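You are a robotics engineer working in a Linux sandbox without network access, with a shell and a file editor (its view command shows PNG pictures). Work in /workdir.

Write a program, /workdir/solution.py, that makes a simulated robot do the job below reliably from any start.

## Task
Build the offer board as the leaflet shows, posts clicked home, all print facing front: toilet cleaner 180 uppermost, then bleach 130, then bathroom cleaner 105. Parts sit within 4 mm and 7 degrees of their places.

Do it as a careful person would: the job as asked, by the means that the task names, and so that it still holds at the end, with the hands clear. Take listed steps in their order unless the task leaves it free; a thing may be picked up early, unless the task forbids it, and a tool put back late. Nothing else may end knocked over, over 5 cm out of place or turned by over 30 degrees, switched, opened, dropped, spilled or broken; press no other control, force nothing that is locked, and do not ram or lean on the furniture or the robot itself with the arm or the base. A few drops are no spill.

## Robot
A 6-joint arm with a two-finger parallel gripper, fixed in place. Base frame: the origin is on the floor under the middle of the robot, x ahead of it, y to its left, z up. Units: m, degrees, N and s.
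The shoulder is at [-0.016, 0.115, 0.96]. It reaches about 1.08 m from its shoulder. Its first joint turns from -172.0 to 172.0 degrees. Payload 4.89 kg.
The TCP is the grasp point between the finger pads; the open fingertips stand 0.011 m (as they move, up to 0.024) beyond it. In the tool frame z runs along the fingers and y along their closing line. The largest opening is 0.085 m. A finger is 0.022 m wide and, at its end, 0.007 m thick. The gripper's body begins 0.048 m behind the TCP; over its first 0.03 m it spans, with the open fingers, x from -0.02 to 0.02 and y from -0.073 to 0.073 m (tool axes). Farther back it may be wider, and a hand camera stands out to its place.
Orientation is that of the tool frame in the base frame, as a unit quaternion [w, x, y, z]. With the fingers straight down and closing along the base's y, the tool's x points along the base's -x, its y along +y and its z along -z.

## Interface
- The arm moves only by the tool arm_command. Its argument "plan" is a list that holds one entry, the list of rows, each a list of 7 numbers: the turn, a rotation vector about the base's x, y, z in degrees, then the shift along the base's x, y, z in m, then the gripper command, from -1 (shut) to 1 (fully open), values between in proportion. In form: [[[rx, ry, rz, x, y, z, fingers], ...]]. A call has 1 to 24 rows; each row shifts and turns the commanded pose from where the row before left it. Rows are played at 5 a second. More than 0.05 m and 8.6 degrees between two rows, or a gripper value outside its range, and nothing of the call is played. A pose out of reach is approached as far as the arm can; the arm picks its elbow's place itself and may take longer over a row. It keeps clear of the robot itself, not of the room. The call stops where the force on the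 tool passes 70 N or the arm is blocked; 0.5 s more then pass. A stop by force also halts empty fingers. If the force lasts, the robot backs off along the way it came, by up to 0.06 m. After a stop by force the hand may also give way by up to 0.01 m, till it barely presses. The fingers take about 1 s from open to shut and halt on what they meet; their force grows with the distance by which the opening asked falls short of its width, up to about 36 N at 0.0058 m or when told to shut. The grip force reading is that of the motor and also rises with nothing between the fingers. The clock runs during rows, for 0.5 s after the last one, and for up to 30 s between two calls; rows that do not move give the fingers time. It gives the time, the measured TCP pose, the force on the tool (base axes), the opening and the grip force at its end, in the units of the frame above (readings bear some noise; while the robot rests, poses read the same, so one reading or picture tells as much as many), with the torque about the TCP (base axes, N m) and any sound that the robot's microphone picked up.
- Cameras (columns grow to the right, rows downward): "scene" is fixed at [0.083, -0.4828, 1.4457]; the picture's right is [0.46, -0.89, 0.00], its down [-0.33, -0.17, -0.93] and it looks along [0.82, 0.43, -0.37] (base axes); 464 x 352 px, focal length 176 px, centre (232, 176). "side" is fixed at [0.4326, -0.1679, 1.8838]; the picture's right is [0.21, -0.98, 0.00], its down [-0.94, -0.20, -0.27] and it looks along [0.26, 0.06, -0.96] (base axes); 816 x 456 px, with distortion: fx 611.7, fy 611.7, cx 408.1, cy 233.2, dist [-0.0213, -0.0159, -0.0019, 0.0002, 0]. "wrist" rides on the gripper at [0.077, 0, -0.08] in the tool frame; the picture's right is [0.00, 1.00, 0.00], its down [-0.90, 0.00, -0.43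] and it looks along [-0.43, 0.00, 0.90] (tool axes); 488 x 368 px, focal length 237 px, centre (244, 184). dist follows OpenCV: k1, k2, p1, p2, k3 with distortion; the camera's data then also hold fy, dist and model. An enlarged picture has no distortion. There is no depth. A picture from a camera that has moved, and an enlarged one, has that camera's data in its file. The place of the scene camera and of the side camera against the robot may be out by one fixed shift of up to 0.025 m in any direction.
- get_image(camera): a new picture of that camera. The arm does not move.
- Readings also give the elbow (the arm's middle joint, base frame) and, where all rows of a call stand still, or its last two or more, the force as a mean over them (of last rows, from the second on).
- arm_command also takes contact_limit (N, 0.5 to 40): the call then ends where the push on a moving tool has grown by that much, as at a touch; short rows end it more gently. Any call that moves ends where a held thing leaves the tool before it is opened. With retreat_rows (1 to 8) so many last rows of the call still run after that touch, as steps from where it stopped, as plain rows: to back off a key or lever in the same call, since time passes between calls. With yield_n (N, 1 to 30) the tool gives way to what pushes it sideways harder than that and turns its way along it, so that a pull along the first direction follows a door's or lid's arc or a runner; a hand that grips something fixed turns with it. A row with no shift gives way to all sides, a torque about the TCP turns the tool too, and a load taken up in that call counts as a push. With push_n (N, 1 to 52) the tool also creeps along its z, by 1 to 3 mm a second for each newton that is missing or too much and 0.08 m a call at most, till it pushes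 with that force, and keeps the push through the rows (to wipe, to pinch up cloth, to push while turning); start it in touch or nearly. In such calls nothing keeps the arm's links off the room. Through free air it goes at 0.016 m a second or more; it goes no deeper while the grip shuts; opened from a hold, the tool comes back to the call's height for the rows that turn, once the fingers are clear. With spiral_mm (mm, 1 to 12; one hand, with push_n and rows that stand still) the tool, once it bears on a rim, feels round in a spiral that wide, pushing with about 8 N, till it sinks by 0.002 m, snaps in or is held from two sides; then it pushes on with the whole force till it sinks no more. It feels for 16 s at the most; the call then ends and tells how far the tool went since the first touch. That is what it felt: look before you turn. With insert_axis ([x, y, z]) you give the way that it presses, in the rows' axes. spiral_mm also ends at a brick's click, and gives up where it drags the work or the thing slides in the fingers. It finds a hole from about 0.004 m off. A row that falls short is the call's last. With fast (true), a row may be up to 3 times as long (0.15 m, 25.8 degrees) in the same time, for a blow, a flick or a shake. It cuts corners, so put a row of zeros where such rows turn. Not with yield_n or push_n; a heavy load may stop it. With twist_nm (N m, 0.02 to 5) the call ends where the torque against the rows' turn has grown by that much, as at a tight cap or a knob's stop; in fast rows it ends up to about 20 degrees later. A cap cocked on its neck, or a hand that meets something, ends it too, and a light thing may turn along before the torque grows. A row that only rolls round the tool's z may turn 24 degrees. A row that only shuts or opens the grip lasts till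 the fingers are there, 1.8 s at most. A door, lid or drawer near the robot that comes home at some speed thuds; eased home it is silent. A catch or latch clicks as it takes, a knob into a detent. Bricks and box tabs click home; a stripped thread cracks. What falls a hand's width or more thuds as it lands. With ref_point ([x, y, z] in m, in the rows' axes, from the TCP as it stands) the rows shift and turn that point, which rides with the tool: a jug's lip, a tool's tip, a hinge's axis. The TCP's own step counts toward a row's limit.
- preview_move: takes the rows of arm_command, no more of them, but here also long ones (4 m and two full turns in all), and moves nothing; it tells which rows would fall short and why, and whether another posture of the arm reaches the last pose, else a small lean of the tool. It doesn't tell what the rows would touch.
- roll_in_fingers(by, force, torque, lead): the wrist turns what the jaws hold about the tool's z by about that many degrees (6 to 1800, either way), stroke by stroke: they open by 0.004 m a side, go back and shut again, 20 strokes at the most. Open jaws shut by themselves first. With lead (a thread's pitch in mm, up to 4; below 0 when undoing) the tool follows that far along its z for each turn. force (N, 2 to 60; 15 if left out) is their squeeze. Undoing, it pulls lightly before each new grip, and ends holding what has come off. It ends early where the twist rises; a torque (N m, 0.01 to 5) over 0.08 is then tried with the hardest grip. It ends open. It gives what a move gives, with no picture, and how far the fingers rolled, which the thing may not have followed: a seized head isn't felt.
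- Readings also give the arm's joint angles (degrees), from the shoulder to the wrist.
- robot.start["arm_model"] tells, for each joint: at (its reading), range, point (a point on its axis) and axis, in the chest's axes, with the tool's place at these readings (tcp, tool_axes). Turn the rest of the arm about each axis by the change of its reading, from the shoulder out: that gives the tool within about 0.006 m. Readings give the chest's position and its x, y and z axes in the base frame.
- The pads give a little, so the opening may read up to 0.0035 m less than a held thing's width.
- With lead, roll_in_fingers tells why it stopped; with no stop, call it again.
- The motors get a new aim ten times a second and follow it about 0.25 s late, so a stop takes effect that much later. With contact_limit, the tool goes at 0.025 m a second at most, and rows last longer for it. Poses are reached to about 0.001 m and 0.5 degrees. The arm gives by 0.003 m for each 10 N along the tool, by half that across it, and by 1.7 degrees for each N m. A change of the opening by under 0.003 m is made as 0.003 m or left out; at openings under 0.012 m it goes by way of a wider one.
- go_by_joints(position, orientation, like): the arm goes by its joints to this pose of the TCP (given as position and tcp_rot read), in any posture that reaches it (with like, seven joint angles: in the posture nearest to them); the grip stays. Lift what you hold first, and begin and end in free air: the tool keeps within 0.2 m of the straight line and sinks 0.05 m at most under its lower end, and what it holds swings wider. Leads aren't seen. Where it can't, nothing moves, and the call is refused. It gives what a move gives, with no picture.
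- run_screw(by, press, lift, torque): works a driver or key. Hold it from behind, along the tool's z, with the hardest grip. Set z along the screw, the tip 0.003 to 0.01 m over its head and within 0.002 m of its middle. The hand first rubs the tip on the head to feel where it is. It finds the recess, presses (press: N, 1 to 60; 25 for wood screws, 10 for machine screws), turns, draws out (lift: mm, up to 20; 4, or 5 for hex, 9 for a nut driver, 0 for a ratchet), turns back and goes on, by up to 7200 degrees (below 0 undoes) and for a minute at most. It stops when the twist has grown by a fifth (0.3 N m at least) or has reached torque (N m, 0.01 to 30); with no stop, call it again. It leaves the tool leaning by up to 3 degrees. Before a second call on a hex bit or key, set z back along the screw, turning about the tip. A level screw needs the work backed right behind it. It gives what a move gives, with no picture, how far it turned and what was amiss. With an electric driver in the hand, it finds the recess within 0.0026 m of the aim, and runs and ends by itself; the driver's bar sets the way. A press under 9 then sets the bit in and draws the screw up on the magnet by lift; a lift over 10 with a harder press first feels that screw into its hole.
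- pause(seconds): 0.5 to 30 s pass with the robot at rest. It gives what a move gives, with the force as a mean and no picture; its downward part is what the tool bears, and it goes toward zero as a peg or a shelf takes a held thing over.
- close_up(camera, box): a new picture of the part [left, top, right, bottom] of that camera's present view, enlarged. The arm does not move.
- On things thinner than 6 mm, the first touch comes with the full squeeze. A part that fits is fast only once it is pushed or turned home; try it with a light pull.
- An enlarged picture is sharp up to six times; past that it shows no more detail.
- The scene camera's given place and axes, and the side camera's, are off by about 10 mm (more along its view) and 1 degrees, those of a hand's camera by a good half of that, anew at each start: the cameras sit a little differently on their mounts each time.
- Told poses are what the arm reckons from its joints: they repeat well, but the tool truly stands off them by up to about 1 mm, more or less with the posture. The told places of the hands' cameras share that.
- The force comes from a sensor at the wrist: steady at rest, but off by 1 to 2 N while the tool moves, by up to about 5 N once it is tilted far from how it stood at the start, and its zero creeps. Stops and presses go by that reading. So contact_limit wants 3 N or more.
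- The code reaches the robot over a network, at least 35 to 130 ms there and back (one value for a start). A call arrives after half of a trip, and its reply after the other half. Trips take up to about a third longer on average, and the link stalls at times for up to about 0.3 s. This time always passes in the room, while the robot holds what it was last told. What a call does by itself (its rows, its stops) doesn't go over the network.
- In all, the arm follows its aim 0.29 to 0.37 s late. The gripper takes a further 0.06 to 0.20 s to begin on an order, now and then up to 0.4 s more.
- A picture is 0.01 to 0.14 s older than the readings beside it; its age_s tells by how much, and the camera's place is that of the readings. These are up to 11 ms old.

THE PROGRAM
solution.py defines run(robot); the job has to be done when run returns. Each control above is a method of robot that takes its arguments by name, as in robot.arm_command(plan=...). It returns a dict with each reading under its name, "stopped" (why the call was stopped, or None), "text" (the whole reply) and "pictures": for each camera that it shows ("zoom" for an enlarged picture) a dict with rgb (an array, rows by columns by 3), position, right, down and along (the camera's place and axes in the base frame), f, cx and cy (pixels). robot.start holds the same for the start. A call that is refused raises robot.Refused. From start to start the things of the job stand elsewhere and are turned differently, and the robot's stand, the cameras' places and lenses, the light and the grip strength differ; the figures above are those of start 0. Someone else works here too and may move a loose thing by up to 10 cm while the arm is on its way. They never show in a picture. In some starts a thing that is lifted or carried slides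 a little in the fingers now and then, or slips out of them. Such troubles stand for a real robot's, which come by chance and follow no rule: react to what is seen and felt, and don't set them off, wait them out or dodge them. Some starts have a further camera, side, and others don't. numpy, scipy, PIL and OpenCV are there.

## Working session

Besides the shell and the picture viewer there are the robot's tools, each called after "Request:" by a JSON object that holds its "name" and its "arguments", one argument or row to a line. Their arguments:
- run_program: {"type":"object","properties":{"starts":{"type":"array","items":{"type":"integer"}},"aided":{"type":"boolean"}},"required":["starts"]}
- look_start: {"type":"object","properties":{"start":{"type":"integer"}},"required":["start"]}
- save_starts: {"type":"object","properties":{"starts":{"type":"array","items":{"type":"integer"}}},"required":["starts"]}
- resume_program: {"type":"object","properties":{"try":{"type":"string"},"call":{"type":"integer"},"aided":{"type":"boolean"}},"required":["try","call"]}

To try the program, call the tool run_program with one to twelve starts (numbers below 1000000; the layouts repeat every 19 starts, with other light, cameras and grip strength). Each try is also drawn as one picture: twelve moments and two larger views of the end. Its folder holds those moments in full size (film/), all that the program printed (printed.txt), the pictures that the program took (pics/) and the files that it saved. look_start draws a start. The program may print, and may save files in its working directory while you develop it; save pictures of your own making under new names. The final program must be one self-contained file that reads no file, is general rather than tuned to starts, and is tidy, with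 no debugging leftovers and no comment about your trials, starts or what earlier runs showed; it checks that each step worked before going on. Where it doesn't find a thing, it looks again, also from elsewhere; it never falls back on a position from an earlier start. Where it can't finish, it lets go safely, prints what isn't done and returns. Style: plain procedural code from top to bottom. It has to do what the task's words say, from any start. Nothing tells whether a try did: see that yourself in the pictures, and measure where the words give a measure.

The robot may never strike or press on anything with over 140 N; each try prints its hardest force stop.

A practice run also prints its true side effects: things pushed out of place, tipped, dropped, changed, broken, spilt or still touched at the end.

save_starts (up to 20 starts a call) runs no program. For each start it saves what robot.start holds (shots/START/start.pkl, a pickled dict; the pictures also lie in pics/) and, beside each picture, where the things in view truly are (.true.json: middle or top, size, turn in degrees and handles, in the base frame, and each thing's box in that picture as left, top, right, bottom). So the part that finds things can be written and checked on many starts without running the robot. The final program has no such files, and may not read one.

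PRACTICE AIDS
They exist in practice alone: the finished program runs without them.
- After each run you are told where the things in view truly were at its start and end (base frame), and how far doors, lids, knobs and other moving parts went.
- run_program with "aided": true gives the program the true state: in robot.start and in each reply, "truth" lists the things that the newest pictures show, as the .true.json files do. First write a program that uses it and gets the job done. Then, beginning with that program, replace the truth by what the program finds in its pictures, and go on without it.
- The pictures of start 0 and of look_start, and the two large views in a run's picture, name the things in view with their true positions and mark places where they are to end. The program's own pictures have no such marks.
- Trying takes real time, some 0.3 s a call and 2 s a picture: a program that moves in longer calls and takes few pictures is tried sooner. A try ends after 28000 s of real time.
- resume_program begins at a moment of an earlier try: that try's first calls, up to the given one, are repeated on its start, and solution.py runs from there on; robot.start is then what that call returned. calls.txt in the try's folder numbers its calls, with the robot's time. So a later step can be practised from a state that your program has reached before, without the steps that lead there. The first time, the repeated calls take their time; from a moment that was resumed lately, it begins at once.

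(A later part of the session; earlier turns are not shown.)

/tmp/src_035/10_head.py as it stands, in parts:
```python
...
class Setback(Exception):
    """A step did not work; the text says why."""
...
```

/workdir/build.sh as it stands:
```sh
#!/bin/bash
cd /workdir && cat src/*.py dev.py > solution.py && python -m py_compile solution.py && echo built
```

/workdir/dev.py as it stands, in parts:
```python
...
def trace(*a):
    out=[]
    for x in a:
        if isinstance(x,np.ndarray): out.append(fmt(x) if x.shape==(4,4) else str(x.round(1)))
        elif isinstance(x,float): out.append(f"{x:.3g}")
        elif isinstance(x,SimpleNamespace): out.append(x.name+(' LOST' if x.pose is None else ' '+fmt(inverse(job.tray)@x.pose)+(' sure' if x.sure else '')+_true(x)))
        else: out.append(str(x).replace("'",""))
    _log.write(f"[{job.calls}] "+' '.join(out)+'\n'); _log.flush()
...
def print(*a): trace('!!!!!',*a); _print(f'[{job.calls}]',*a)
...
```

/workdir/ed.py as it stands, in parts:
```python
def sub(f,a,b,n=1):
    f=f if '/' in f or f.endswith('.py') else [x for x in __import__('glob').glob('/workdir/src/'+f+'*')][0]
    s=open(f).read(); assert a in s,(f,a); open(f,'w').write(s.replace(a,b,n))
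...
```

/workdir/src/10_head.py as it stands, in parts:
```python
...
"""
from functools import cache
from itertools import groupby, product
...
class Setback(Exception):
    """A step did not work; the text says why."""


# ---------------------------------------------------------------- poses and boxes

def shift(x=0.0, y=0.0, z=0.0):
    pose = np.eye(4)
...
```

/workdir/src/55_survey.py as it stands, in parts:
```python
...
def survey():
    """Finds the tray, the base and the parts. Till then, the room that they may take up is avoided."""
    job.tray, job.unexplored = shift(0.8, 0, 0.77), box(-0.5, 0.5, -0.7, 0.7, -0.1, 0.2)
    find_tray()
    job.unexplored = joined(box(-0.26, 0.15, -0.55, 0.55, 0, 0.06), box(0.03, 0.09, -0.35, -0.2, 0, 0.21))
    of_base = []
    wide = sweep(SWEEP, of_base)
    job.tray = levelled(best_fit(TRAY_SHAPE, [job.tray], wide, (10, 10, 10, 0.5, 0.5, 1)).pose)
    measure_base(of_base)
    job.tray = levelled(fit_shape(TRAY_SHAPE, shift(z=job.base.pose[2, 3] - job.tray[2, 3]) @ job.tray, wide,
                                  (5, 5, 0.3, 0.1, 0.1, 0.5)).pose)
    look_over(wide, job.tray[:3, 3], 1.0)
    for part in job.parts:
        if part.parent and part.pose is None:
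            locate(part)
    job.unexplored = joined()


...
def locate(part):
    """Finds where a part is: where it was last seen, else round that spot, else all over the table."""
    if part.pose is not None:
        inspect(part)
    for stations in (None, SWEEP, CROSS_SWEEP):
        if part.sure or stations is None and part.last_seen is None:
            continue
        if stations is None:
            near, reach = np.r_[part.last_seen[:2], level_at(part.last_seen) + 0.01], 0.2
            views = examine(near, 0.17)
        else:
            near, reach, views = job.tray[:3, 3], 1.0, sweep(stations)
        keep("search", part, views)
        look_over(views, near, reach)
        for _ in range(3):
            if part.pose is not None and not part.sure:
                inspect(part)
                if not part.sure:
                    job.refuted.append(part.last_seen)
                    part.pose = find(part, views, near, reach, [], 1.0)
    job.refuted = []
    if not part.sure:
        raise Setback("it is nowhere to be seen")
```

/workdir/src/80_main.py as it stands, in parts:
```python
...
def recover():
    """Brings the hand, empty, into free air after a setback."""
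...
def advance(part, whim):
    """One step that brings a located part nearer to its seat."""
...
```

```bash
cd /workdir && cat src/50_find*
```

```text
# ---------------------------------------------------------------- colours and print

WOOD = np.array([0.17, -0.27])
# The least edge support and colour contrast that prove a part whose colour is not a strong one.
PROOF = {"dark": (0.42, 0.3), "white": (0.35, 0.3), "grey": (0.48, -0.3)}


def colour_logs(view):
    """Pictures of the log ratios of red and of blue to green, and of the log brightness."""
    logs = np.log(cv2.GaussianBlur(view.rgb.astype(np.float32), (0, 0), 0.8) + 4)
    return logs[..., 0] - logs[..., 1], logs[..., 2] - logs[..., 1], logs.mean(2)


def likeness(view, colour):
    """How well each pixel suits a colour, from 0 to 1, judged against the wood of the tray."""
    red, blue, light = colour_logs(view)
    red, blue = red - job.cast[0], blue - job.cast[1]
    wood = np.hypot(red - WOOD[0], blue - WOOD[1]) < 0.12
    light -= np.median(light[wood]) if wood.mean() > 0.05 else np.median(light)
    plain = (np.hypot(red, blue) < 0.27) & (blue > -0.2)
    unlike_table = np.clip(2 - 10 * (blue - red), 0, 1) + np.clip(-3 - 3 * light, 0, 1)
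    scarlet = (red > 0.55) & (blue > -0.8 * red)
    suits = {"red": scarlet, "orange": (red > 0.3) & (blue < -0.36) & ~scarlet,
             "yellow": (blue < -0.45) & (np.abs(red + 0.07) < 0.23), "teal": (red < -0.3) & (np.abs(blue - 0.04) < 0.18),
             "blue": (blue > 0.25) & (red < 0), "dark": plain * np.clip(np.minimum(0.2 - 1.3 * light, unlike_table), 0, 1),
             "white": plain * (red > -0.06) * np.clip(1.2 + 1.5 * light, 0, 1) + scarlet,
             "grey": np.maximum(plain * (red > -0.06) * np.clip(1.5 + 2 * light, 0, 1), 0.4 * wood)}[colour]
    lettered = colour not in ("dark", "grey")
    return cv2.morphologyEx(suits.astype(np.float32), cv2.MORPH_CLOSE, np.ones((5, 5) if lettered else (3, 3)))


def sample(picture, pixels, outside=0.0):
    if not pixels.size:
        return np.zeros(pixels.shape[:-1])
    grid = np.reshape(pixels, (-1, pixels.shape[-2], 2)).astype(np.float32)
    return cv2.remap(picture, grid, None, cv2.INTER_LINEAR, borderValue=outside).reshape(pixels.shape[:-1])


def print_field(part, pose, views):
    """The redness of the part's front, 2 px a mm, from the view that shows it best; None if none does."""
    half, low, high = PRINT_FIELDS[part.kind]
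    y, z = np.meshgrid(np.arange(half, -half, -0.0005), np.arange(high, low, -0.0005))
    points = apply(pose, np.stack([np.full_like(y, -0.0024), y, z], -1))
    probes, best, field = points[::8, ::8].reshape(-1, 3), 0.0, None
    for view in views:
        way = eye_of(view) - probes.mean(0)
        facing = -way @ pose[:3, 0] / np.linalg.norm(way)
        screens = joined(solids(part), placed(view.tool, hand_boxes(view.opening)[:-2]))
        shown = in_picture(view, project(view, probes)[0]) & ~hidden(eye_of(view), probes, screens)
        detail = facing * view.f / np.linalg.norm(way)
        if facing > 0.25 and shown.mean() > 0.8 and detail > best:
            best, field = detail, sample(colour_logs(view)[0], project(view, points)[0])
    return field


def digit_match(field, digit):
    """How well the front of a tile shows this digit, the right way up."""
    pattern = cv2.GaussianBlur(cv2.resize(DIGITS[digit], None, fx=4, fy=4), (0, 0), 1.5)
    return float(cv2.matchTemplate(field, pattern, cv2.TM_CCOEFF_NORMED).max())


def lettering(field):
    """Above 0 if a field bears print, below 0 if it is blank, 0 if it does not show."""
    if field is None:
        return 0.0
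    smooth = cv2.GaussianBlur(field, (0, 0), 1)
    return float(np.clip(10 * (smooth - cv2.GaussianBlur(smooth, (0, 0), 4)).std() - 0.26, -0.3, 0.3))


def print_score(part, pose, views):
    """How well the print that shows, or a blank back, bears out this pose: above 0 if it does."""
    front, back = print_field(part, pose, views), print_field(part, pose @ turn(z=180), views)
    legible = digit_match(front, part.digit) - 0.5 if part.digit and front is not None else 0.0
    return lettering(front) - lettering(back) + legible


# ---------------------------------------------------------------- finding a part in pictures

def silhouette(view, boxes):
    mask = np.zeros(view.rgb.shape[:2], np.uint8)
    for pixels in project(view, corners(boxes))[0]:
        cv2.fillConvexPoly(mask, cv2.convexHull(np.round(np.clip(pixels, -9000, 9000)).astype(np.int32)), 1)
    return cv2.dilate(mask, np.ones((3, 3))) > 0


def unexplained(part, view):
    """The likeness to the part's colour; middling where the hand or another part may hide it."""
    alike = [placed(other.pose, other.shape.boxes) for other in known_parts(part)
             if other.colour == part.colour or {other.colour, part.colour} == {"white", "red"}]
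    ink = np.maximum(likeness(view, part.colour), 0.3 * silhouette(view, part_boxes(part, *ancestors(part))))
    ink[silhouette(view, joined(placed(view.tool, hand_boxes(view.opening)[:9]), *alike))] = 0.3
    return ink.astype(np.float32)


def edge_maps(view, scale):
    """Eight small pictures of how near a sharp edge runs, one for each direction."""
    image = cv2.resize(view.image, None, fx=scale, fy=scale, interpolation=cv2.INTER_AREA)
    sharp = cv2.GaussianBlur(image, (0, 0), 0.7) - cv2.GaussianBlur(image, (0, 0), 2.5)
    down, right = np.gradient(sharp, axis=(0, 1))
    steps = np.array([np.linalg.norm(np.cos(a) * down - np.sin(a) * right, axis=2) for a in np.arange(8) * np.pi / 8])
    strength = np.maximum(steps.max(0) - 2 * np.median(steps), 0)
    maps = strength / (strength + 2.5) * (steps / (steps.max(0) + 1e-6)) ** 8
    return np.array([cv2.GaussianBlur(cv2.dilate(m.astype(np.float32), np.ones((2, 2))), (0, 0), 1) for m in maps])


def inner_points(model, count=40):
    random = np.random.default_rng(0)
    boxes = model.boxes[np.arange(count) % len(model.boxes)]
    spread = np.sin(random.uniform(-1.3, 1.3, (count, 3))) * boxes[:, :, 4]
    return boxes[:, :, 3] + np.einsum("nij,nj->ni", boxes[:, :, :3], spread)


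def judge_for(part, views, inks, spot):
    """A quick function that rates many poses of the part near a spot by colour and edges."""
    model, random = part.shape, np.random.default_rng(0)
    ways = model.edges[:, 1] - model.edges[:, 0]
    lengths = np.linalg.norm(ways, axis=1)
    edge = random.choice(len(ways), 90, p=lengths ** 0.7 / (lengths ** 0.7).sum())
    points = model.edges[edge, 0] + random.uniform(0.1, 0.9, (90, 1)) * ways[edge]
    points = np.c_[np.r_[points, points + 0.01 * ways[edge], inner_points(model)], np.ones(220)].T.astype(np.float32)
    sides = Rotation.random(200, random_state=0).apply(UP)
    shows = ~np.array([hidden(model.middle + 0.4 * side, points[:3, :90].T, model.boxes) for side in sides])
    scales = [min(1.0, np.linalg.norm(eye_of(view) - spot) / view.f / (0.0007 + model.size / 200)) for view in views]
    maps = [edge_maps(view, scale) for view, scale in zip(views, scales)]

    def judge(poses):
        total = 0.0
        for view, ink, scale, edges in zip(views, inks, scales, maps):
            local = (inverse(view.tool @ job.mount) @ poses)[:, :3].astype(np.float32) @ points
            u, v = (view.f * local[:, k] / np.maximum(local[:, 2], 0.01) + view.centre[k] for k in (0, 1))
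            heading = np.arctan2(v[:, 90:180] - v[:, :90], u[:, 90:180] - u[:, :90])
            column, row = ((w[:, :90] + 0.5) * scale for w in (u, v))
            seen = (column > 0) & (column < edges.shape[2]) & (row > 0) & (row < edges.shape[1])
            toward = np.einsum("nij,ni->nj", poses[:, :3, :3], eye_of(view) - poses[:, :3] @ np.r_[model.middle, 1])
            found = edges[np.round(heading * 8 / np.pi).astype(int) % 8, (row * seen).astype(int),
                          (column * seen).astype(int)]
            total += ((found - 0.2) * seen * shows[(toward @ sides.T).argmax(1)]).mean(1) * 2
            total += sample(ink, np.stack([u[:, 180:], v[:, 180:]], -1), 0.3).mean(1) - 0.3
        return total / len(views)

    return judge


def likely_spots(part, views, inks, near, reach):
    """Points over the table, within reach of near, where the part's colour shows in the views."""
    x, y = np.meshgrid(np.arange(-0.28, 0.17, 0.003), np.arange(-0.6, 0.6, 0.003), indexing="ij")
    points = apply(job.tray, np.stack([x, y, 0 * x], -1))
    points[..., 2] = level_at(points) + (0.004 if part.kind in ("tile", "star") else 0.012)
    pixels = [project(view, points)[0] for view in views]
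    shown = sum(in_picture(view, p) for view, p in zip(views, pixels))
    share = sum(sample(ink * (ink > 0.35), p) for ink, p in zip(inks, pixels)) / np.maximum(shown, 1.5)
    width = 2.5 + part.shape.size * 10
    share = cv2.GaussianBlur(share, (0, 0), width) - 0.7 * cv2.GaussianBlur(share, (0, 0), 3 * width)
    share[np.linalg.norm(points[..., :2] - near[:2], axis=2) > reach] = 0
    spots = []
    while share.max() > 0.08 and len(spots) < 5:
        spots.append(points[np.unravel_index(share.argmax(), share.shape)].copy())
        share[np.linalg.norm(points[..., :2] - spots[-1][:2], axis=2) < min(0.6 * part.shape.size, 0.06)] = 0
    return spots


def with_middles(model, rotations, middles):
    poses = np.tile(np.eye(4), (len(middles), 1, 1))
    poses[:, :3, :3], poses[:, :3, 3] = rotations, middles - rotations @ model.middle
    return poses


def laid_down(model, poses):
    """The poses raised or lowered till the shape touches the floor."""
    points = np.r_[corners(model.boxes).reshape(-1, 3), inner_points(model, 20)] @ poses[:, :3, :3].transpose(0, 2, 1)
    points += poses[:, None, :3, 3]
    poses = poses.copy()
    poses[:, 2, 3] += (level_at(points) - points[..., 2]).max(1)
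    return poses


def resting(part, pose):
    """The pose set exactly flat on the floor, if it is nearly so."""
    axes = np.r_[pose[:3, :3].T, -pose[:3, :3].T]
    tilt = np.cross(axes[axes[:, 2].argmax()], UP)
    level = with_middles(part.shape, (turn(*np.degrees(tilt)) @ pose)[None, :3, :3], middle_of(part, pose)[None])
    flat = laid_down(part.shape, level)[0]
    return flat if np.abs(points_of(part, flat) - points_of(part, pose))[:, 2].max() < 0.002 else pose


def scattered(model, rest, spot, flat, random, count=1200):
    """Random poses of a shape that lies on one side near a spot, flat or tilted."""
    tilts = random.normal(size=(count, 3)) * (0 if flat else (min(14, 0.7 / model.size), 14, 0))
    yaws = Rotation.from_rotvec(random.uniform(0, 2 * np.pi, (count, 1)) * UP)
    rotations = (yaws * Rotation.from_rotvec(tilts, degrees=True)).as_matrix() @ rest[:3, :3]
    off_middle = np.einsum("nij,nj->ni", rotations, random.normal(size=(count, 3)) * model.boxes[0, :, 4] * 0.3)
    return laid_down(model, with_middles(model, rotations, spot + off_middle + random.normal(size=(count, 3)) * 0.004))


def climb(model, poses, judge, flat, random):
    """Improves the best of the poses by random steps; flat ones only slide and spin on the floor."""
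    stride = 0.003 + model.size / 50
    swivel = np.minimum(stride / np.maximum(model.boxes[0, [1, 2, 0], 4], model.boxes[0, [2, 0, 1], 4]), 0.25)
    poses = poses[np.argsort(-judge(poses))[:14]]
    for breadth in np.geomspace(1, 0.15, 7 if flat else 11):
        steps = random.normal(size=(len(poses) * 24, 6)) * (random.random((len(poses) * 24, 6)) < 0.6) * breadth
        steps[::24] = 0
        parents = np.repeat(poses, 24, 0)
        turns = steps[:, 5:] * swivel.min() * parents[:, 2, :3] if flat else steps[:, 3:] * swivel
        tried = with_middles(model, parents[:, :3, :3] @ Rotation.from_rotvec(turns).as_matrix(),
                             parents[:, :3] @ np.r_[model.middle, 1] + stride * steps[:, :3])
        tried = laid_down(model, tried) if flat else tried
        ratings = judge(tried).reshape(len(poses), 24)
        order = np.argsort(-ratings.max(1))[:max(4, len(poses) * 5 // 6)]
        poses = tried[order * 24 + ratings.argmax(1)[order]]
    return list(zip(ratings.max(1)[order], poses))


def colour_contrast(part, pose, views, inks):
    """How much better the part's colour suits the pixels inside its outline than those round it."""
    points, inside, around = apply(pose, inner_points(part.shape, 120)), [], []
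    for view, ink in zip(views, inks):
        pixels = project(view, points)[0]
        screens = joined(solids(part), placed(view.tool, hand_boxes(view.opening)[:-2]))
        shown = in_picture(view, pixels) & ~hidden(eye_of(view), points, screens)
        if shown.sum() > 10:
            covered = silhouette(view, placed(pose, part.shape.boxes))
            width = 1 + 2 * int(np.clip(0.005 * view.f / distance(view.tool @ job.mount, pose), 3, 12))
            rim = (cv2.dilate(covered.astype(np.uint8), np.ones((width, width))) > 0) & ~covered
            inside += list(sample(ink, pixels[shown]))
            around += [ink[rim].mean() if rim.any() else 0.0] * shown.sum()
    return float(np.mean(inside) - np.mean(around)) if inside else 0.0


def rated_fit(part, pose, views, inks, doubt, pivot=None):
    """A fit of the part, with a score for its edges and its colour, and whether both bear it out."""
    fit = fit_shape(part.shape, pose, views, doubt, solids(part), pivot)
    fit.contrast = colour_contrast(part, fit.pose, views, inks)
    fit.score = fit.weight * (fit.support - 0.2) * (1.0 if part.colour == "grey" else max(fit.contrast, 0.01))
    fit.score *= 1.2 if resting(part, fit.pose) is not fit.pose else 1.0
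    support, contrast = PROOF.get(part.colour, (0.27, 0.45))
    guides = [post for post in job.parts if post.kind == "post" and post.home and part.kind != "post"]
    apart = gap(placed(fit.pose, part.shape.boxes), part_boxes(part, *ancestors(part), *guides)) > -0.006
    refuted = any(np.linalg.norm(middle_of(part, fit.pose) - point) < 0.015 for point in job.refuted)
    fit.good = fit.support > support and fit.contrast > contrast and apart and not refuted
    return fit


def guesses(part, views, inks, near, reach):
    """A few different poses that the part may have within reach of a point, flat ones and tilted ones."""
    model, random, rated = part.shape, job.random, {True: [], False: []}
    for spot in likely_spots(part, views, inks, near, reach):
        shown = [k for k, view in enumerate(views) if in_picture(view, project(view, spot)[0], 4)]
        if len(shown) > 1:
            judge = judge_for(part, [views[k] for k in shown], [inks[k] for k in shown], spot)
            for rest, flat in product(RESTS[part.kind], rated):
                rated[flat] += climb(model, scattered(model, rest, spot, flat, random), judge, flat, random)
    poses = []
    for flat, limit in ((True, 4), (False, 8)):
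        for _, pose in sorted(rated[flat], key=lambda found: -found[0]):
            apart = [np.linalg.norm(points_of(part, pose)[:, None] - points_of(part, other), axis=2) for other in poses]
            if len(poses) < limit and all(lengths.min(1).max() > 0.004 for lengths in apart):
                poses.append(pose)
    return poses


def free_holders(part):
    """The seats in the tray's holders for this kind of part that no other part takes up."""
    seats = [job.tray @ seat for seat in HOLDERS[part.kind]]
    return [seat for seat in seats if gap(placed(seat, part.shape.boxes), part_boxes(part)) > 0.001]


def right_way_round(part, pose, views, inks):
    """Of the poses with the same outline, the one that the print or the finer edges bear out."""
    centre = shift(*part.shape.middle)
    poses = [pose] + [pose @ centre @ flip @ inverse(centre) for flip in LOOKALIKES[part.kind]]
    if part.kind in PRINT_FIELDS:
        return max(poses, key=lambda pose: print_score(part, pose, views))
    fits = [rated_fit(part, pose, views, inks, (1, 1, 1, 1, 1, 1)) for pose in poses]
    return max(fits, key=lambda fit: fit.score * (1 + 0.1 * fit.pose[2, 2])).pose


def shows_other_digit(part, pose, views):
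    field = print_field(part, pose, views) if part.digit else None
    return field is not None and max(digit_match(field, d) for d in DIGITS) > max(digit_match(field, part.digit), 0.55)


def find(part, views, near, reach, expected, trust):
    """The part's pose within reach of a point, or None. An expected pose with trusty support will do."""
    if not views:
        return None
    inks, fits = [unexplained(part, view) for view in views], []
    for pose in expected:
        if not shows_other_digit(part, pose, views):
            fits.append(rated_fit(part, pose, views, inks, (2, 2, 1, 1, 2, 2)))
            if fits[-1].good and fits[-1].support > trust:
                break
    else:
        fits += [rated_fit(part, pose, views, inks, (2, 2, 2, 4, 4, 4)) for pose in guesses(part, views, inks, near, reach)]
    trace("find", part.name, [f"{f.support:.2f}/{f.contrast:.2f}/{f.score:.0f}" for f in fits])
    for fit in sorted((fit for fit in fits if fit.good), key=lambda fit: -fit.score):
        pose = right_way_round(part, fit.pose, views, inks)
        if not shows_other_digit(part, pose, views):
            return resting(part, pose)
    return None
```

```bash
cd /workdir && cat src/60_grip* src/70_handle*
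```

```text
# ---------------------------------------------------------------- choosing a grip and a place

X, Y, Z = np.eye(3)
STANDOFF, HOVER, LIFT = 0.06, 0.03, 0.035

# Where the pads can pinch each kind of part: the point, the closing line, the width and a cost.
GRIP_SITES = {
    "post": [((0, 0, z), axis, width, cost + extra) for z, cost in ((0.19, 0), (0.15, 0.1), (0.11, 0.2), (0.07, 1))
             for axis, width, extra in ((Y, 0.024, 0), (X, 0.016, 0.2))],
    "panel": [((0, side * y, 0.032), X, 0.004, cost) for y, cost in ((0.018, 0), (0.03, 0.3)) for side in (1, -1)]
    + [((-0.0265, y, 0.005), Z, 0.01, 2 + 10 * y) for y in (0.025, 0.05, 0.0)],
    "tile": [((0, 0, z), X, 0.004, cost) for z, cost in ((0.03, 0), (0.034, 0.3), (0.015, 2))]
    + [((0, 0, z), Y, 0.026, cost) for z, cost in ((0.03, 2), (0.022, 2.1), (0.01, 2.5))] + [((0, 0, 0.02), Z, 0.04, 3)],
    "header": [((0, y, 0.027), X, 0.004, 0) for y in (0.034, -0.034)]
    + [((0, 0, z), Y, 0.032, 1) for z in (0.0495, 0.055)] + [((0, y, 0.02), Z, 0.04, 3) for y in (0.034, -0.034)],
    "cap": [((0, 0, z) + along * np.cross(Z, axis), axis, width, cost + extra + 60 * abs(along))
            for axis, width, cost in ((Y, 0.032, 0), (X, 0.024, 0.1)) for z, extra in ((0.011, 0), (0.017, 0.8))
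            for along in (0, 0.008, -0.008)] + [((0, 0, 0.008), Z, 0.016, 2)],
    "star": [((0, 0, 0.054), X, 0.004, 0)] + [((0, 0, 0.044), apply(turn(x=a), Y), 0.058, 1) for a in (15, -15)]
    + [((0, 0, 0.044), apply(turn(x=a), Y), 0.058, 2) for a in (45, -45)],
}
LEANS = sorted({*range(-30, 31, 5), *range(-180, 180, 15)})
# The ways in which a part may be laid down between two grips.
LAYS = {"post": [turn(y=90)], "panel": [turn()], "header": [turn(y=83), turn(y=-83)],
        "tile": [turn(y=90), turn(y=-90)], "cap": [turn(), turn(y=90), turn(x=90), turn(x=180)],
        "star": [turn(y=90), turn(y=-90)]}


@cache
def all_grips(kind):
    """The ways to hold a kind of part, cheapest first. Each has the tool's pose in the part's axes."""
    grips = []
    for (point, axis, width, cost), side, lean in product(GRIP_SITES[kind], (1, -1), LEANS):
        straight = X if axis[2] > 0.99 else np.cross(axis, X) if abs(axis[0]) < 0.5 else -Z
        frame = shift(*point)
        frame[:3, :3] = np.c_[np.cross(side * axis, straight), side * axis, straight]
        tool = frame @ turn(y=lean) @ shift(z=0.007 - fingertip(width))
        if gap(placed(tool, hand_boxes(width + 0.005)), SHAPES[kind].boxes) > 0.0015:
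            foot = apply(inverse(tool @ job.mount), np.zeros(3))
            unseen = not -0.7 < foot[1] / max(foot[2], 0.01) < 0.3
            grips.append(SimpleNamespace(tool=tool, point=np.array(point), width=width,
                                         cost=cost + min(abs(lean), 90) / 60 + 0.5 * unseen))
    return sorted(grips, key=lambda grip: grip.cost)


def off_the_floor(part, grip):
    """The grip raised till its shut pads clear the floor; None if they would then miss the part."""
    pads = corners(placed(part.pose @ grip.tool, hand_boxes(grip.width)[:2])).reshape(-1, 3)
    rise = max((level_at(pads) + 0.0006 - pads[:, 2]).max(), 0)
    point = apply(part.pose, grip.point)
    if pads[:, 2].reshape(2, -1).min(1).max() + rise > point[2] - 0.0008 and rise > 0:
        return None
    overhang = np.linalg.norm((middle_of(part, part.pose) - point)[:2])
    return SimpleNamespace(tool=inverse(part.pose) @ shift(z=rise) @ part.pose @ grip.tool, width=grip.width,
                           cost=grip.cost + 50 * rise + 10 * overhang)


def crowding(tools, opening, things):
    """A cost for how near the robot comes to things at these tool poses; infinite if it can't go."""
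    hand = hand_boxes(opening)
    fingers = joined(*[placed(tool, hand[:6]) for tool in tools])
    closest = gap(fingers, things)
    if closest < 0.0003:
        return np.inf
    body = clearance(tools, hand[6:], things)
    if body < 0.003:
        return np.inf
    beside = gap(placed(shift(z=0.005), fingers), things)
    return 100 * max(0.012 - body, 0) + 200 * max(0.004 - beside, 0) + 300 * max(0.002 - closest, 0)


def picking_cost(part, grip, things):
    """The cost of taking the part with the grip, and the best opening for it."""
    tool = part.pose @ grip.tool
    if tool[2, 2] > 0.05 or joints_for(shift(z=LIFT + 0.015) @ tool) is None:
        return np.inf, 0.0
    way = [tool @ shift(z=-back) for back in (0.0, 0.02, 0.04, STANDOFF)]
    options = []
    for play_room, cost in ((0.012, 0), (0.008, 0.1), (0.005, 0.4), (0.003, 1)):
        opening = min(grip.width + 2 * play_room, FULL_OPENING)
        if gap(placed(grip.tool, hand_boxes(opening)), part.shape.boxes) > 0.002:
            options.append((cost + crowding(way, opening, things), opening))
            if options[-1][0] < 0.2:
                break
    return min(options, default=(np.inf, 0.0))


def new_place(parent, seat, entry, cost, final=False):
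    """A seat in the parent's axes, or else in the base frame."""
    return SimpleNamespace(parent=parent, seat=seat, entry=entry, cost=cost, final=final)


def pose_of(place):
    return place.parent.pose @ place.seat if place.parent else place.seat


def seats_of(part):
    """Posts and caps have no front, so they go in either way round."""
    return [part.seat, part.seat @ turn(z=180)] if part.kind in ("post", "cap") else [part.seat]


def final_places(part):
    return [new_place(part.parent, seat, part.entry, 0, True) for seat in seats_of(part)]


def open_places(part):
    """Free places on the tray in front of the base, the roomiest for each way of lying there."""
    things, places = joined(placed(job.tray, TRAY[1:]), part_boxes(part)), []
    spots = np.array([(x, y, 0) for x in (-0.16, -0.13, -0.1) for y in np.arange(-0.12, 0.38, 0.025)])
    for lay, yaw in product(LAYS[part.kind], range(0, 360, 45)):
        rotation = (job.tray @ turn(z=yaw) @ lay)[:3, :3]
        options = []
        for pose in laid_down(part.shape, with_middles(part.shape, rotation, apply(job.tray, spots))):
            room = gap(placed(pose, part.shape.boxes), things, 0.06)
            reach = apply(inverse(job.tray), points_of(part, pose))
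            if room > 0.01 and reach[:, 0].min() > -0.195 and reach[:, 1].max() < 0.4 and reach[:, 2].min() < TRAY_TOP + 0.002:
                cost = 2 + 3 * (lay[2, 2] < 0.5) + 30 * (0.06 - room) + abs(reach[:, 1].mean())
                options.append(new_place(None, pose, 0.0, cost))
        places += sorted(options, key=lambda place: place.cost)[:2]
    return places


def edge_places(panel):
    """Places at the table's front edge where a panel, held by its ledge, tips onto its foot when let go."""
    things, places = joined(placed(job.tray, TRAY[1:]), part_boxes(panel)), []
    for (x, z, cost), y in product(((-0.181, TRAY_TOP, 3), (-0.218, TABLE_TOP, 6)), np.arange(-0.45, 0.46, 0.05)):
        upright = job.tray @ shift(x, y, z)
        tilted = upright @ shift(x=0.002) @ turn(y=27) @ shift(x=-0.002)
        room = min(gap(placed(pose, panel.shape.boxes), things) for pose in (upright, tilted))
        if room > 0.008 and (z == TABLE_TOP or abs(y) < 0.33):
            places.append(new_place(None, tilted, 0.0, cost + 50 * (0.03 - room) + abs(y - 0.25)))
    return places


def standing_places(part):
    """Places where the part ends up standing: the holders, its own seat turned round, the table's edge."""
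    places = [new_place(None, seat @ turn(z=yaw), HOLDER_DEPTHS[part.kind], yaw / 360 + distance(seat, job.tool))
              for seat in free_holders(part) for yaw in (0, 180)]
    if part.kind in ("header", "star") and part is job.wanted:
        places.append(new_place(part.parent, part.seat @ turn(z=180), part.entry, 1.5))
    if part.kind == "panel":
        places += edge_places(part)
    return [place for place in places if part is job.held or distance(pose_of(place), part.pose) > 0.01]


def release_opening(grip):
    return grip.width + (0.003 if grip.width < 0.005 else 0.005)


def placing_cost(place, grip, things):
    """The cost of lowering a part to the place with this grip, and of leaving it there."""
    tool, rise = pose_of(place) @ grip.tool, place.entry + HOVER
    if tool[2, 2] > 0.05:
        return np.inf
    way = [shift(z=z) @ tool for z in np.linspace(0, rise, 2 + int(rise / 0.04))] + [drawn_back(tool, STANDOFF)]
    camera_at_the_back = 0.3 * max(tool[0, 0], 0)
    return place.cost + camera_at_the_back + crowding(way, release_opening(grip), things)


def best_move(part, places, things, whim=0.0, helps=lambda place: True):
    """The cheapest way to take the part to one of the places that help, or None. Whim varies the choice."""
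    best, places = None, sorted(places, key=lambda place: place.cost)
    for grip in all_grips(part.kind) if places else []:
        if best and grip.cost + places[0].cost >= best.cost:
            break
        grip = off_the_floor(part, grip) if (part.pose @ grip.tool)[2, 2] < 0.05 else None
        if grip is None:
            continue
        picking, opening = picking_cost(part, grip, things)
        picking += grip.cost + whim * job.random.random()
        for place in places:
            bound = best.cost if best else np.inf
            cost = picking + placing_cost(place, grip, things) if picking + place.cost < bound else np.inf
            if cost < bound and helps(place):
                best = SimpleNamespace(grip=grip, opening=opening, place=place, cost=cost)
    return best


def next_move(part, whim):
    """The move to the part's seat if there is one, else one that leads there by a new grip, else any."""
    things, final, standing, lying = obstacles(part), final_places(part), standing_places(part), open_places(part)
    verdicts = {id(place): True for place in standing}

    def helps(place):
        if id(place) not in verdicts:
            there = SimpleNamespace(kind=part.kind, shape=part.shape, pose=pose_of(place))
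            verdicts[id(place)] = any(best_move(there, onward, things) for onward in (final, standing))
        return verdicts[id(place)]

    return (best_move(part, final, things, whim) or best_move(part, standing + lying, things, whim, helps)
            or best_move(part, lying, things, whim + 2))


# ---------------------------------------------------------------- taking and fitting one part

# Sideways offsets (mm) that are tried in turn when a part does not go in.
SEARCH = [(0, 0), (0, 0), (1.4, 0), (-1.4, 0), (0, 1.8), (0, -1.8), (2.8, 0), (-2.8, 0), (1.4, 1.8), (-1.4, -1.8)]
FROM_ABOVE = [turn()] + [turn(x=lean) @ turn(z=yaw) for lean in (0, -15, -30) for yaw in (90, -90)]
FROM_THE_FRONT = [turn(y=-pitch) for pitch in (40, 35, 30, 25)]


def confirm_before_grip(part):
    """Corrects the part's pose by a look from just over it; it must not have been moved."""
    view = snap(points_of(part, part.pose), 0.025)
    inks = [unexplained(part, view)]
    fit = rated_fit(part, part.pose, [view], inks, (2, 2, 0.5, 0.3, 0.3, 1.5))
    other = rated_fit(part, part.pose, [view], inks, (12, 12, 0.5, 0.3, 0.3, 4))
    trace("before grip", fit.support, fit.contrast, fit.score, inverse(part.pose) @ fit.pose, "other", other.score, inverse(part.pose) @ other.pose)
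    keep("before", part, [view])
    moved = distance(other.pose, fit.pose) > 0.003 and other.score > 1.25 * fit.score + 1
    if not fit.good or moved or distance(fit.pose, part.pose) > 0.005:
        raise Setback("it is no longer where it was")
    part.pose = resting(part, fit.pose)


def pick(part, move):
    """Takes the part and lifts it."""
    grip, job.move, job.asked_opening = move.grip, move, move.opening
    travel(part.pose @ grip.tool @ shift(z=-STANDOFF))
    confirm_before_grip(part)
    tool = part.pose @ grip.tool
    feel_to(tool @ inverse(job.tool) @ job.aim, 6)
    set_fingers(0.0)
    trace("gripped", job.opening, job.force, inverse(tool) @ job.tool)
    if not max(grip.width - 0.004, 0.002) < job.opening < grip.width + 0.003:
        set_fingers(move.opening)
        raise Setback("the fingers did not close on it as expected")
    job.in_hand = shift(*(inverse(job.tool) @ tool)[:3, 3] * (1, 0, 1)) @ inverse(grip.tool)
    job.held, part.clicked = part, False
    get_clear(LIFT)


def measure_in_hand(view, depths=np.arange(0, 0.025, 0.003), benefit=0.1):
    """Finds how the held part sits in the fingers. True if it has slid by one of the depths or turned."""
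    part, pose, things = job.held, view.tool @ job.in_hand, solids()
    pivot = view.tool @ shift(z=fingertip(job.opening) - 0.007)
    firm = fit_shape(part.shape, pose, [view], (0.6, 0.6, 0.8, 0.4, 0.7, 0.4), things, pivot)
    seeds = [shift(z=-sunk) @ pivot @ turn(y=swung) @ inverse(pivot) @ pose
             for sunk, swung in product(depths, (0, 4, -4, 9, -9))]
    fits = [fit_shape(part.shape, seed, [view], (0.7, 0.6, 1.2, 0.4, 1.8, 0.4), things, pivot) for seed in seeds]
    slid = max(fits, key=lambda fit: fit.support * min(fit.weight / max(firm.weight, 1), 1) ** 0.5
               - 0.01 * angle(fit.pose, pose))
    best = slid if slid.support > firm.support + benefit else firm
    trace("in hand", firm.support, firm.evidence, inverse(pose) @ firm.pose, "SLID" if best is slid else "", slid.support, slid.evidence, inverse(pose) @ slid.pose)
    keep("hand", part, [view])
    if best.support < 0.3:
        raise Setback("it does not show in the fingers as expected")
    job.in_hand = inverse(view.tool) @ best.pose
    return best is slid


def measure_parent(parent, view):
    """Corrects the pose of what the held part goes into."""
    blockers = joined(solids(parent), placed(view.tool @ job.in_hand, job.held.shape.boxes))
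    fit = fit_shape(parent.shape, parent.pose, [view], (1, 1, 0.3, 0.15, 0.15, 0.3), blockers)
    trace("parent", fit.support, fit.evidence, inverse(parent.pose) @ fit.pose)
    if fit.support > 0.4:
        move_part(parent, fit.pose)


def settle(pose):
    """Brings the held part to the pose, from a little above, again till its foot is right."""
    target = pose @ inverse(job.in_hand)
    if angle(job.tool, target) > 0.45:
        aim = target @ inverse(job.tool) @ job.aim
    else:
        aim = shift(*(pose - job.tool @ job.in_hand)[:3, 3]) @ job.aim
    for _ in range(4):
        above = shift(z=0.005) @ aim
        if not play(line(job.aim, above, 0.005) + line(above, aim, 0.003), rest=2, contact_limit=5):
            return
        miss = (pose - job.tool @ job.in_hand)[:3, 3]
        trace("settle", miss * 1000, turn_between(job.tool, target))
        if np.linalg.norm(miss[:2]) < 0.0005:
            return
        aim = shift(*0.8 * miss) @ aim


def height_over(goal):
    return (job.tool @ job.in_hand)[2, 3] - goal[2, 3]


def press(force, free, till_click=False):
    """Pushes down in short steps, giving way sideways. True at that force, False if the hand sinks instead."""
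    start = job.tool[2, 3]
    for _ in range(18):
        load = job.force - free
        if load[2] > force or (till_click and job.clicked):
            return True
        if start - job.tool[2, 3] > 0.004:
            break
        aside = np.clip(0.00012 * load[:2] * (np.abs(load[:2]) > 2), -0.001, 0.001)
        play([shift(*aside, -0.002) @ job.aim], rest=2)
        trace("press", (job.tool[2, 3] - start) * 1000, job.force - free)
    return False


def ease_off():
    """Takes the push off without lifting the hand."""
    play(line(job.aim, shift(z=max(job.tool[2, 3] - job.aim[2, 3], 0)) @ job.aim, 0.004), rest=2)


def lower(goal, near_enough):
    """Lowers the held part till it bears. True if it got near enough to the goal's height."""
    free = job.force
    for _ in range(6):
        play(line(job.aim, shift(z=-height_over(goal) - 0.004) @ job.aim, 0.004), contact_limit=4)
        stopped_at = height_over(goal)
        trace("down", inverse(goal) @ job.tool @ job.in_hand, job.force - free)
        bears = press(2.5 if stopped_at < near_enough else 8, free)
        if height_over(goal) < (near_enough if bears else -0.002) or height_over(goal) > stopped_at - 0.001:
            break
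    ease_off()
    return height_over(goal) < near_enough


def let_go():
    """Opens the fingers a little and draws them back."""
    part, job.held = job.held, None
    part.pose, part.sure = job.tool @ job.in_hand, False
    set_fingers(release_opening(job.move.grip))
    feel_to(drawn_back(job.aim, STANDOFF), 8)


def held_view(place):
    mouth = apply(pose_of(place), place.entry * UP)
    return snap(np.r_[points_of(job.held, job.tool @ job.in_hand), [mouth]], 0.02)


def beside(goal, x, y, z):
    """The pose moved along its own level axes and upward."""
    heading = turn(z=np.degrees(np.arctan2(goal[1, 0], goal[0, 0])))
    return shift(*apply(heading, (x, y, z))) @ goal


def feel_rim(place):
    """Stands the held part on the rim of its seat, which tells how low it hangs in the fingers."""
    rim = beside(pose_of(place), -0.005, 0, place.entry)
    feel_to(shift(z=0.022 - height_over(rim)) @ job.aim, 25)
    settle(shift(z=0.022) @ rim)
    lower(rim, 0.03)
    trace("rim", height_over(rim) * 1000)
    job.in_hand = inverse(job.tool) @ shift(z=-height_over(rim)) @ job.tool @ job.in_hand
    measure_in_hand(held_view(place), (-0.002, 0, 0.002), 0.06)


def put(part, place):
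    """Carries the held part over the place, lines it up, lowers it in and lets go."""
    travel(shift(z=place.entry + HOVER) @ pose_of(place) @ inverse(job.in_hand))
    view = held_view(place)
    doubtful = measure_in_hand(view)
    if place.parent:
        measure_parent(place.parent, view)
    goal, near_enough = pose_of(place), np.clip(place.entry - 0.0025, 0.0045, 0.006) if place.entry else 0.02
    for x, y in np.array(SEARCH) / 1000:
        if doubtful and 0 < place.entry < 0.02:
            feel_rim(place)
        settle(beside(goal, x, y, place.entry + 0.004))
        if lower(goal, near_enough):
            break
        doubtful = True
        if not 0 < place.entry < 0.02:
            measure_in_hand(held_view(place))
    else:
        raise Setback("it does not go in")
    trace("seated", inverse(goal) @ job.tool @ job.in_hand)
    let_go()


def touching(point, way, turns):
    """The roomiest tool pose, turned in one of these ways, at which the shut fingers touch the point."""
    tools = []
    for axes in (levelled(job.base.pose) @ one @ DOWNWARD for one in turns):
        pads = corners(placed(axes, hand_boxes(0)[:2])).reshape(-1, 3)
        foremost = pads[pads @ way > (pads @ way).max() - 0.0005].mean(0)
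        tools.append(shift(*(point - foremost)) @ axes)
    return max(tools, key=lambda tool: min(clearance([tool, shift(*-HOVER * way) @ tool], hand_boxes(0)[4:], obstacles()), 0.012))


def push_home(part):
    """Pushes a part down its guides with the shut fingers, a post till it clicks."""
    job.asked_opening, job.clicked = 0.0, False
    tool = touching(apply(part.pose, corners(part.shape.boxes)[..., 2].max() * UP), -UP, FROM_ABOVE)
    job.in_hand = inverse(tool) @ part.pose
    travel(shift(z=0.025) @ tool)
    play([], rest=2)
    free = job.force
    lower(goal_of(part), 0.003)
    if part.kind == "post":
        press(58, free, till_click=True)
        part.clicked = job.clicked or height_over(goal_of(part)) < 0.0005
    part.pose, part.sure = shift(z=(job.tool @ job.in_hand - part.pose)[2, 3]) @ part.pose, False
    trace("pushed", job.clicked, height_over(goal_of(part)) * 1000)
    play(line(job.aim, shift(z=0.04) @ job.tool, 0.008), rest=1)


def confirm_after_release(part):
    """Measures the part by a look from where the hand has drawn back to."""
    view = snap(points_of(part, part.pose), 0.015)
    lean = 3 if part.kind in ("tile", "star") else 0.5
    fit = rated_fit(part, part.pose, [view], [unexplained(part, view)], (0.7, 1.2, 1, 0.5, lean, 0.7), part.pose)
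    trace("left", fit.support, fit.contrast, inverse(goal_of(part)) @ fit.pose)
    keep("left", part, [view])
    if fit.good or fit.support > 0.6:
        part.pose, part.sure = fit.pose, True


def misfit(part):
    """How far the part is from its seat: sideways and upward (m), and turned (degrees)."""
    goal = min((part.parent.pose @ seat for seat in seats_of(part)), key=lambda goal: angle(goal, part.pose))
    off = middle_of(part, part.pose) - middle_of(part, goal) if part.kind == "star" else (part.pose - goal)[:3, 3]
    return np.linalg.norm(off[:2]), off[2], angle(goal, part.pose)


def is_seated(part):
    aside, high, turned = misfit(part)
    near = aside < 0.0033 and abs(high) < 0.0028 and turned < (12 if part.digit else 5)
    return near and (part.clicked or part.kind != "post")


def is_stuck_in_guides(part):
    aside, high, turned = misfit(part)
    return aside < 0.006 and turned < 12 and high < part.entry - 0.003 and (high > 0.002 or part.kind == "post")


def confirm_print(part):
    """Reads the front of a seated part, and turns its pose round if the print says so."""
    if part.kind in PRINT_FIELDS and go_to_view(middle_of(part, part.pose), 0, 50, 0.22):
        views = [snap(points_of(part, part.pose))]
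        trace("print", print_score(part, part.pose, views), lettering(print_field(part, part.pose, views)))
        keep("print", part, views)
        part.pose = right_way_round(part, part.pose, views, [])
        if shows_other_digit(part, part.pose, views):
            raise Setback("it shows another digit")
```

```bash
cd /workdir && cat src/75_fig* src/80_main*; cat lg.sh ed.py
```

```text
# ---------------------------------------------------------------- standing the figures and the star upright
# They can lean in their slots by more than is allowed, and jolts to the board make them do so.

LEAN_FORWARD, LEAN_BACK = -4.7, 5.0


def fitted(kind):
    return [part for part in job.parts if part.kind == kind and part.home]


def lean_of(part):
    """How far the part leans back, in degrees."""
    return np.degrees(np.arcsin(part.pose[:3, 2] @ job.base.pose[:3, 0]))


def leans(part):
    return part.home and not LEAN_FORWARD < lean_of(part) < LEAN_BACK


def measure_standing(parts):
    """Finds how parts stand in their slots, by slanting views from both sides."""
    seats, views = [goal_of(part) for part in parts], [[] for _ in parts]
    for yaw in (40, -40) if parts else ():
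        if go_to_view(np.mean([middle_of(part, seat) for part, seat in zip(parts, seats)], 0), yaw, 60, 0.25):
            for part, seat, pictures in zip(parts, seats, views):
                pictures.append(snap(points_of(part, seat)))
    for part, seat, pictures in zip(parts, seats, views):
        fits = [fit_shape(part.shape, seat @ turn(y=lean), pictures, (0.7, 1, 0.7, 0.3, 2, 0.5), solids(part), seat)
                for lean in (-8, -4, 0, 4, 7)]
        fit = max(fits, key=lambda fit: fit.support)
        keep("figure", part, pictures) if part is parts[-1] else None
        if fit.support > 0.35:
            part.pose = fit.pose
        else:
            lose(part, part.pose)
        trace("figure", fit.support, part)


def creep_to(tool):
    """Takes the hand the last millimetres to a pose, slowly and without overshooting."""
    for _ in range(6):
        miss = (tool - job.tool)[:3, 3]
        if np.linalg.norm(miss[:2]) < 0.0004:
            return
        play(line(job.aim, shift(*0.75 * miss) @ job.aim, 0.0004), rest=1)


def tip_back(part, lean):
    """Pushes against the front of a part with the shut fingers, till it leans back this far."""
    job.asked_opening, back = 0.0, job.base.pose[:3, 0]
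    hinge = levelled(job.base.pose)
    hinge[:3, 3] = apply(part.pose, part.entry / 2 * UP)
    spot = apply(hinge @ turn(y=lean), (-0.0026, 0, part.shape.middle[2] + 0.0085))
    tool = touching(spot, back, FROM_THE_FRONT)
    travel(shift(*-HOVER * back) @ tool)
    feel_to(shift(*-0.009 * back) @ tool, 5)
    creep_to(tool)
    trace("tipped", part.name, lean, (job.tool - tool)[:3, 3] * 1000)
    play(line(job.aim, shift(*-0.004 * back) @ job.aim, 0.0005))
    feel_to(shift(*-HOVER * back) @ tool, 10)


def room_beside(figure):
    """The side of a figure (1 is left) with more room for a finger, and how much is to spare there."""
    rooms = {1: 0.004, -1: 0.004}
    for other in fitted("tile"):
        aside = apply(inverse(figure.pose), other.pose[:3, 3])[1]
        if other.parent is figure.parent and 0 < abs(aside) < 0.045 and other is not figure:
            rooms[np.sign(aside)] = min(abs(aside) - 0.033, 0.0039)
    return max(rooms.items(), key=lambda room: room[1])


def drag_forward(figure):
    """Puts a finger against the side of a figure that leans back, and draws it forward."""
    job.asked_opening, (back, left) = 0.04, job.base.pose[:3, :2].T
    side, room = room_beside(figure)
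    midway = apply(figure.pose, (0.0022, side * (0.02 + room / 2 + job.asked_opening / 2), 0.024))
    tool = touching(midway, back, FROM_THE_FRONT[:3]) @ shift(z=fingertip(0) - fingertip(job.asked_opening))
    travel(shift(*-HOVER * back) @ tool)
    feel_to(shift(*-0.008 * back) @ tool, 5)
    for aside in (0, 0.0008, -0.0008):
        creep_to(shift(*(aside * left - 0.007 * back)) @ tool)
        free = job.force
        if play(line(job.aim, shift(*0.0075 * back) @ job.aim, 0.001), rest=1, contact_limit=3):
            if (job.force - free) @ back > -1.5:
                against = shift(*-side * (room / 2 + 0.003) * left) @ job.aim
                drawn = shift(*(-side * 0.001 * left - 0.012 * back)) @ against
                play(line(job.aim, against, 0.001) + [against] + line(against, drawn, 0.003), rest=1)
                break
        trace("blocked", figure.name, job.force - free)
    trace("dragged", figure.name, side, room * 1000)
    feel_to(shift(*-HOVER * back) @ tool, 10)


def stand_up(kind):
    """Rights the parts of a kind that lean too far. True if all stood well to begin with."""
    aims = {part.name: 1.3 for part in fitted(kind)}
    measure_standing(fitted(kind))
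    for turn_number in range(12):
        # A finger beside a figure can upset its neighbours, so that comes first, from the middle out.
        leaning = sorted(filter(leans, fitted(kind)), key=lambda part: (lean_of(part) < 0, part.seat[1, 3] != SLOT_Y[1]))
        if not leaning:
            return turn_number == 0
        tipped = [part for part in leaning if lean_of(part) < 0]
        for part in leaning:
            try:
                if lean_of(part) < 0:
                    tip_back(part, aims[part.name])
                elif part.digit:
                    drag_forward(part)
                else:
                    part.home = False
            except Setback as setback:
                print(f"{part.name}: {setback}")
                recover()
        measure_standing(fitted(kind))
        for part in filter(leans, tipped):
            aims[part.name] = np.clip(aims[part.name] - np.sign(lean_of(part)), -0.7, 4.3)
    return False


# ---------------------------------------------------------------- the job

ATTEMPTS = 12


def set_down(part):
    """Frees the hand of a part: at a halfway place if one serves, else on what is right below."""
    try:
        get_clear(0.01)
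        grip = SimpleNamespace(tool=inverse(job.in_hand), width=job.move.grip.width)
        cost, place = min(((placing_cost(place, grip, obstacles()), place) for place in standing_places(part) + open_places(part)),
                          key=lambda option: option[0], default=(np.inf, None))
        if cost < np.inf:
            put(part, place)
    except Setback as setback:
        print(f"{part.name}: {setback}")
    if job.held:
        play(line(job.aim, shift(z=job.tray[2, 3] + TRAY_TOP - job.aim[2, 3]) @ job.aim, 0.005), contact_limit=4)
        let_go()


def recover():
    """Brings the hand, empty, into free air after a setback."""
    job.aim = job.tool
    try:
        if job.held:
            set_down(job.held)
        get_clear(0.0)
    except Setback as setback:
        print(f"While drawing back: {setback}")


def carry(part, move):
    trace("move", part, move.cost, move.grip.tool, "to", "final" if move.place.final else inverse(job.tray) @ pose_of(move.place))
    pick(part, move)
    put(part, move.place)


def swap_with_twin(part):
    """Lets an equal loose part stand in for this one, if there is any."""
    twins = [other for other in known_parts(part) if not other.home and other.parent
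             and (other.kind, other.colour, other.digit) == (part.kind, part.colour, part.digit)]
    for twin in twins[:1]:
        part.pose, part.sure, twin.pose, twin.sure = twin.pose, twin.sure, part.pose, part.sure
    return bool(twins)


def advance(part, whim):
    """One step that brings a located part nearer to its seat."""
    if is_stuck_in_guides(part):
        push_home(part)
        confirm_after_release(part)
        return
    move = next_move(part, whim)
    if move is None:
        if not swap_with_twin(part):
            raise Setback("there is no way to take hold of it")
        return
    carry(part, move)
    if move.place.final:
        confirm_after_release(part)


def fit_part(part):
    """Brings one part to its seat, starting again after each setback. False if that fails."""
    job.wanted, setbacks = part, 0
    for _ in range(ATTEMPTS):
        trace("=====", part)
        try:
            if not part.sure:
                locate(part)
            if is_seated(part):
                confirm_print(part)
            if is_seated(part):
                goal = goal_of(part)
                part.pose, part.home = goal @ shift(y=(inverse(goal) @ part.pose)[1, 3] * (part.kind == "panel")), True
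                return True
            advance(part, 0.5 * setbacks)
        except Setback as setback:
            print(f"{part.name}: {setback}")
            setbacks += 1
            if part.pose is None and str(setback) == "it is nowhere to be seen":
                return False
            part.sure = False
            recover()
    return False


def clear_the_back():
    """Brings caps to the front that the finished board would put out of the hand's reach."""
    board = joined(*[placed(goal_of(p), p.shape.boxes) for p in job.parts if p.parent and p.kind != "cap"])
    for cap in [part for part in job.parts if part.kind == "cap"]:
        for attempt in range(4):
            try:
                locate(cap)
                places = open_places(cap)
                later = best_move(cap, places, joined(obstacles(cap), board))
                now = best_move(cap, places, obstacles(cap), 0.5 * attempt)
                if now and (not later or later.cost > now.cost + 2):
                    carry(cap, now)
                break
            except Setback as setback:
                print(f"{cap.name}: {setback}")
                cap.sure = False
                recover()


def prepare(robot):
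    job.robot, job.held, job.wanted, job.clicked, job.refuted = robot, None, None, False, []
    note(robot.start)
    job.aim, job.asked_opening = job.tool, FULL_OPENING
    picture = robot.start["pictures"]["wrist"]
    job.mount = job.told_mount = inverse(job.tool) @ camera_pose(picture)
    job.lens = as_view(picture)
    list_parts()


def build():
    """Fits the parts in their order and rights what leans; all that has come loose is fitted again."""
    kit = [part for part in job.parts if part.parent]
    for _ in range(5):
        for part in kit:
            checkpoint() if not part.home else None
            if not part.home and not fit_part(part):
                return
        checkpoint()
        stand_up("tile")
        untouched = stand_up("star")
        for star in fitted("star"):
            star.home = is_seated(star)
        if untouched and all(part.home and not leans(part) for part in kit):
            return


def run(robot):
    prepare(robot)
    try:
        survey()
        clear_the_back()
        build()
        go_to_view(apply(job.base.pose, (0, 0, 0.12)), 0, 55, 0.38)
    except (Setback, robot.Refused) as setback:
        print(f"Stopped: {setback}")
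        recover()
    faults = [f"{part.name} is not in place" for part in job.parts if part.parent and not part.home]
    faults += [f"{part.name} leans" for part in job.parts if part.parent and leans(part)]
    print("Not done: " + ", ".join(faults) if faults else "The offer board is built.")
#!/bin/bash
# brief log: lg.sh RUNDIR [extra regex]
grep -E "!!!!!|=====|SLID|heard|STOPPED|LOST|arm_command${2:+|$2}" /workdir/runs/$1/log.txt | cut -c1-200
def sub(f,a,b,n=1):
    f=f if '/' in f or f.endswith('.py') else [x for x in __import__('glob').glob('/workdir/src/'+f+'*')][0]
    s=open(f).read(); assert a in s,(f,a); open(f,'w').write(s.replace(a,b,n))
def between(f,a,b,new):
    f=[x for x in __import__('glob').glob('/workdir/src/'+f+'*')][0]
    s=open(f).read(); i=s.index(a); j=s.index(b,i) if b else len(s); open(f,'w').write(s[:i]+new+s[j:])
```

```bash
cd /workdir && python - <<'E'
exec(open('ed.py').read())
sub('10','''    """A step did not work; the text says why."""
''','''    """A step did not work; the text says why."""


class Missing(Setback):
    """A part was looked for everywhere, in vain."""
''')
sub('55','''        raise Setback("it is nowhere to be seen")''','''        raise Missing("it is nowhere to be seen")''')
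sub('55','''        if part.parent and part.pose is None:
            locate(part)
''','''        if part.parent and part.pose is None:
            with suppress(Missing):
                locate(part)
''')
sub('10','from functools import cache','from contextlib import suppress\nfrom functools import cache')
sub('80','''            setbacks += 1
            if part.pose is None and str(setback) == "it is nowhere to be seen":
                return False
            part.sure = False
            recover()
    return False
''','''            part.sure = False
            setbacks.append(setback)
            recover()
            if sum(isinstance(setback, Missing) for setback in setbacks) > 1:
                break
    return False
''')
sub('80','job.wanted, setbacks = part, 0','job.wanted, setbacks = part, []')
sub('80','advance(part, 0.5 * setbacks)','advance(part, 0.5 * len(setbacks))')
sub('80','''    except (Setback, robot.Refused) as setback:
        print(f"Stopped: {setback}")
        recover()
''','''    except Exception as error:  # Whatever went wrong, nothing may stay in the hand.
        print(f"Stopped: {error!r}")
        trace(_tb.format_exc())
        with suppress(robot.Refused):
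            recover()
''')
E
./build.sh; ls runs | tail -15
```

```text
built
032_start60
033_start60
034_start60
035_start69
035_start70
035_start71
035_start72
035_start73
035_start74
035_start75
035_start79
035_start83
035_start84
035_start85
035_start87
```

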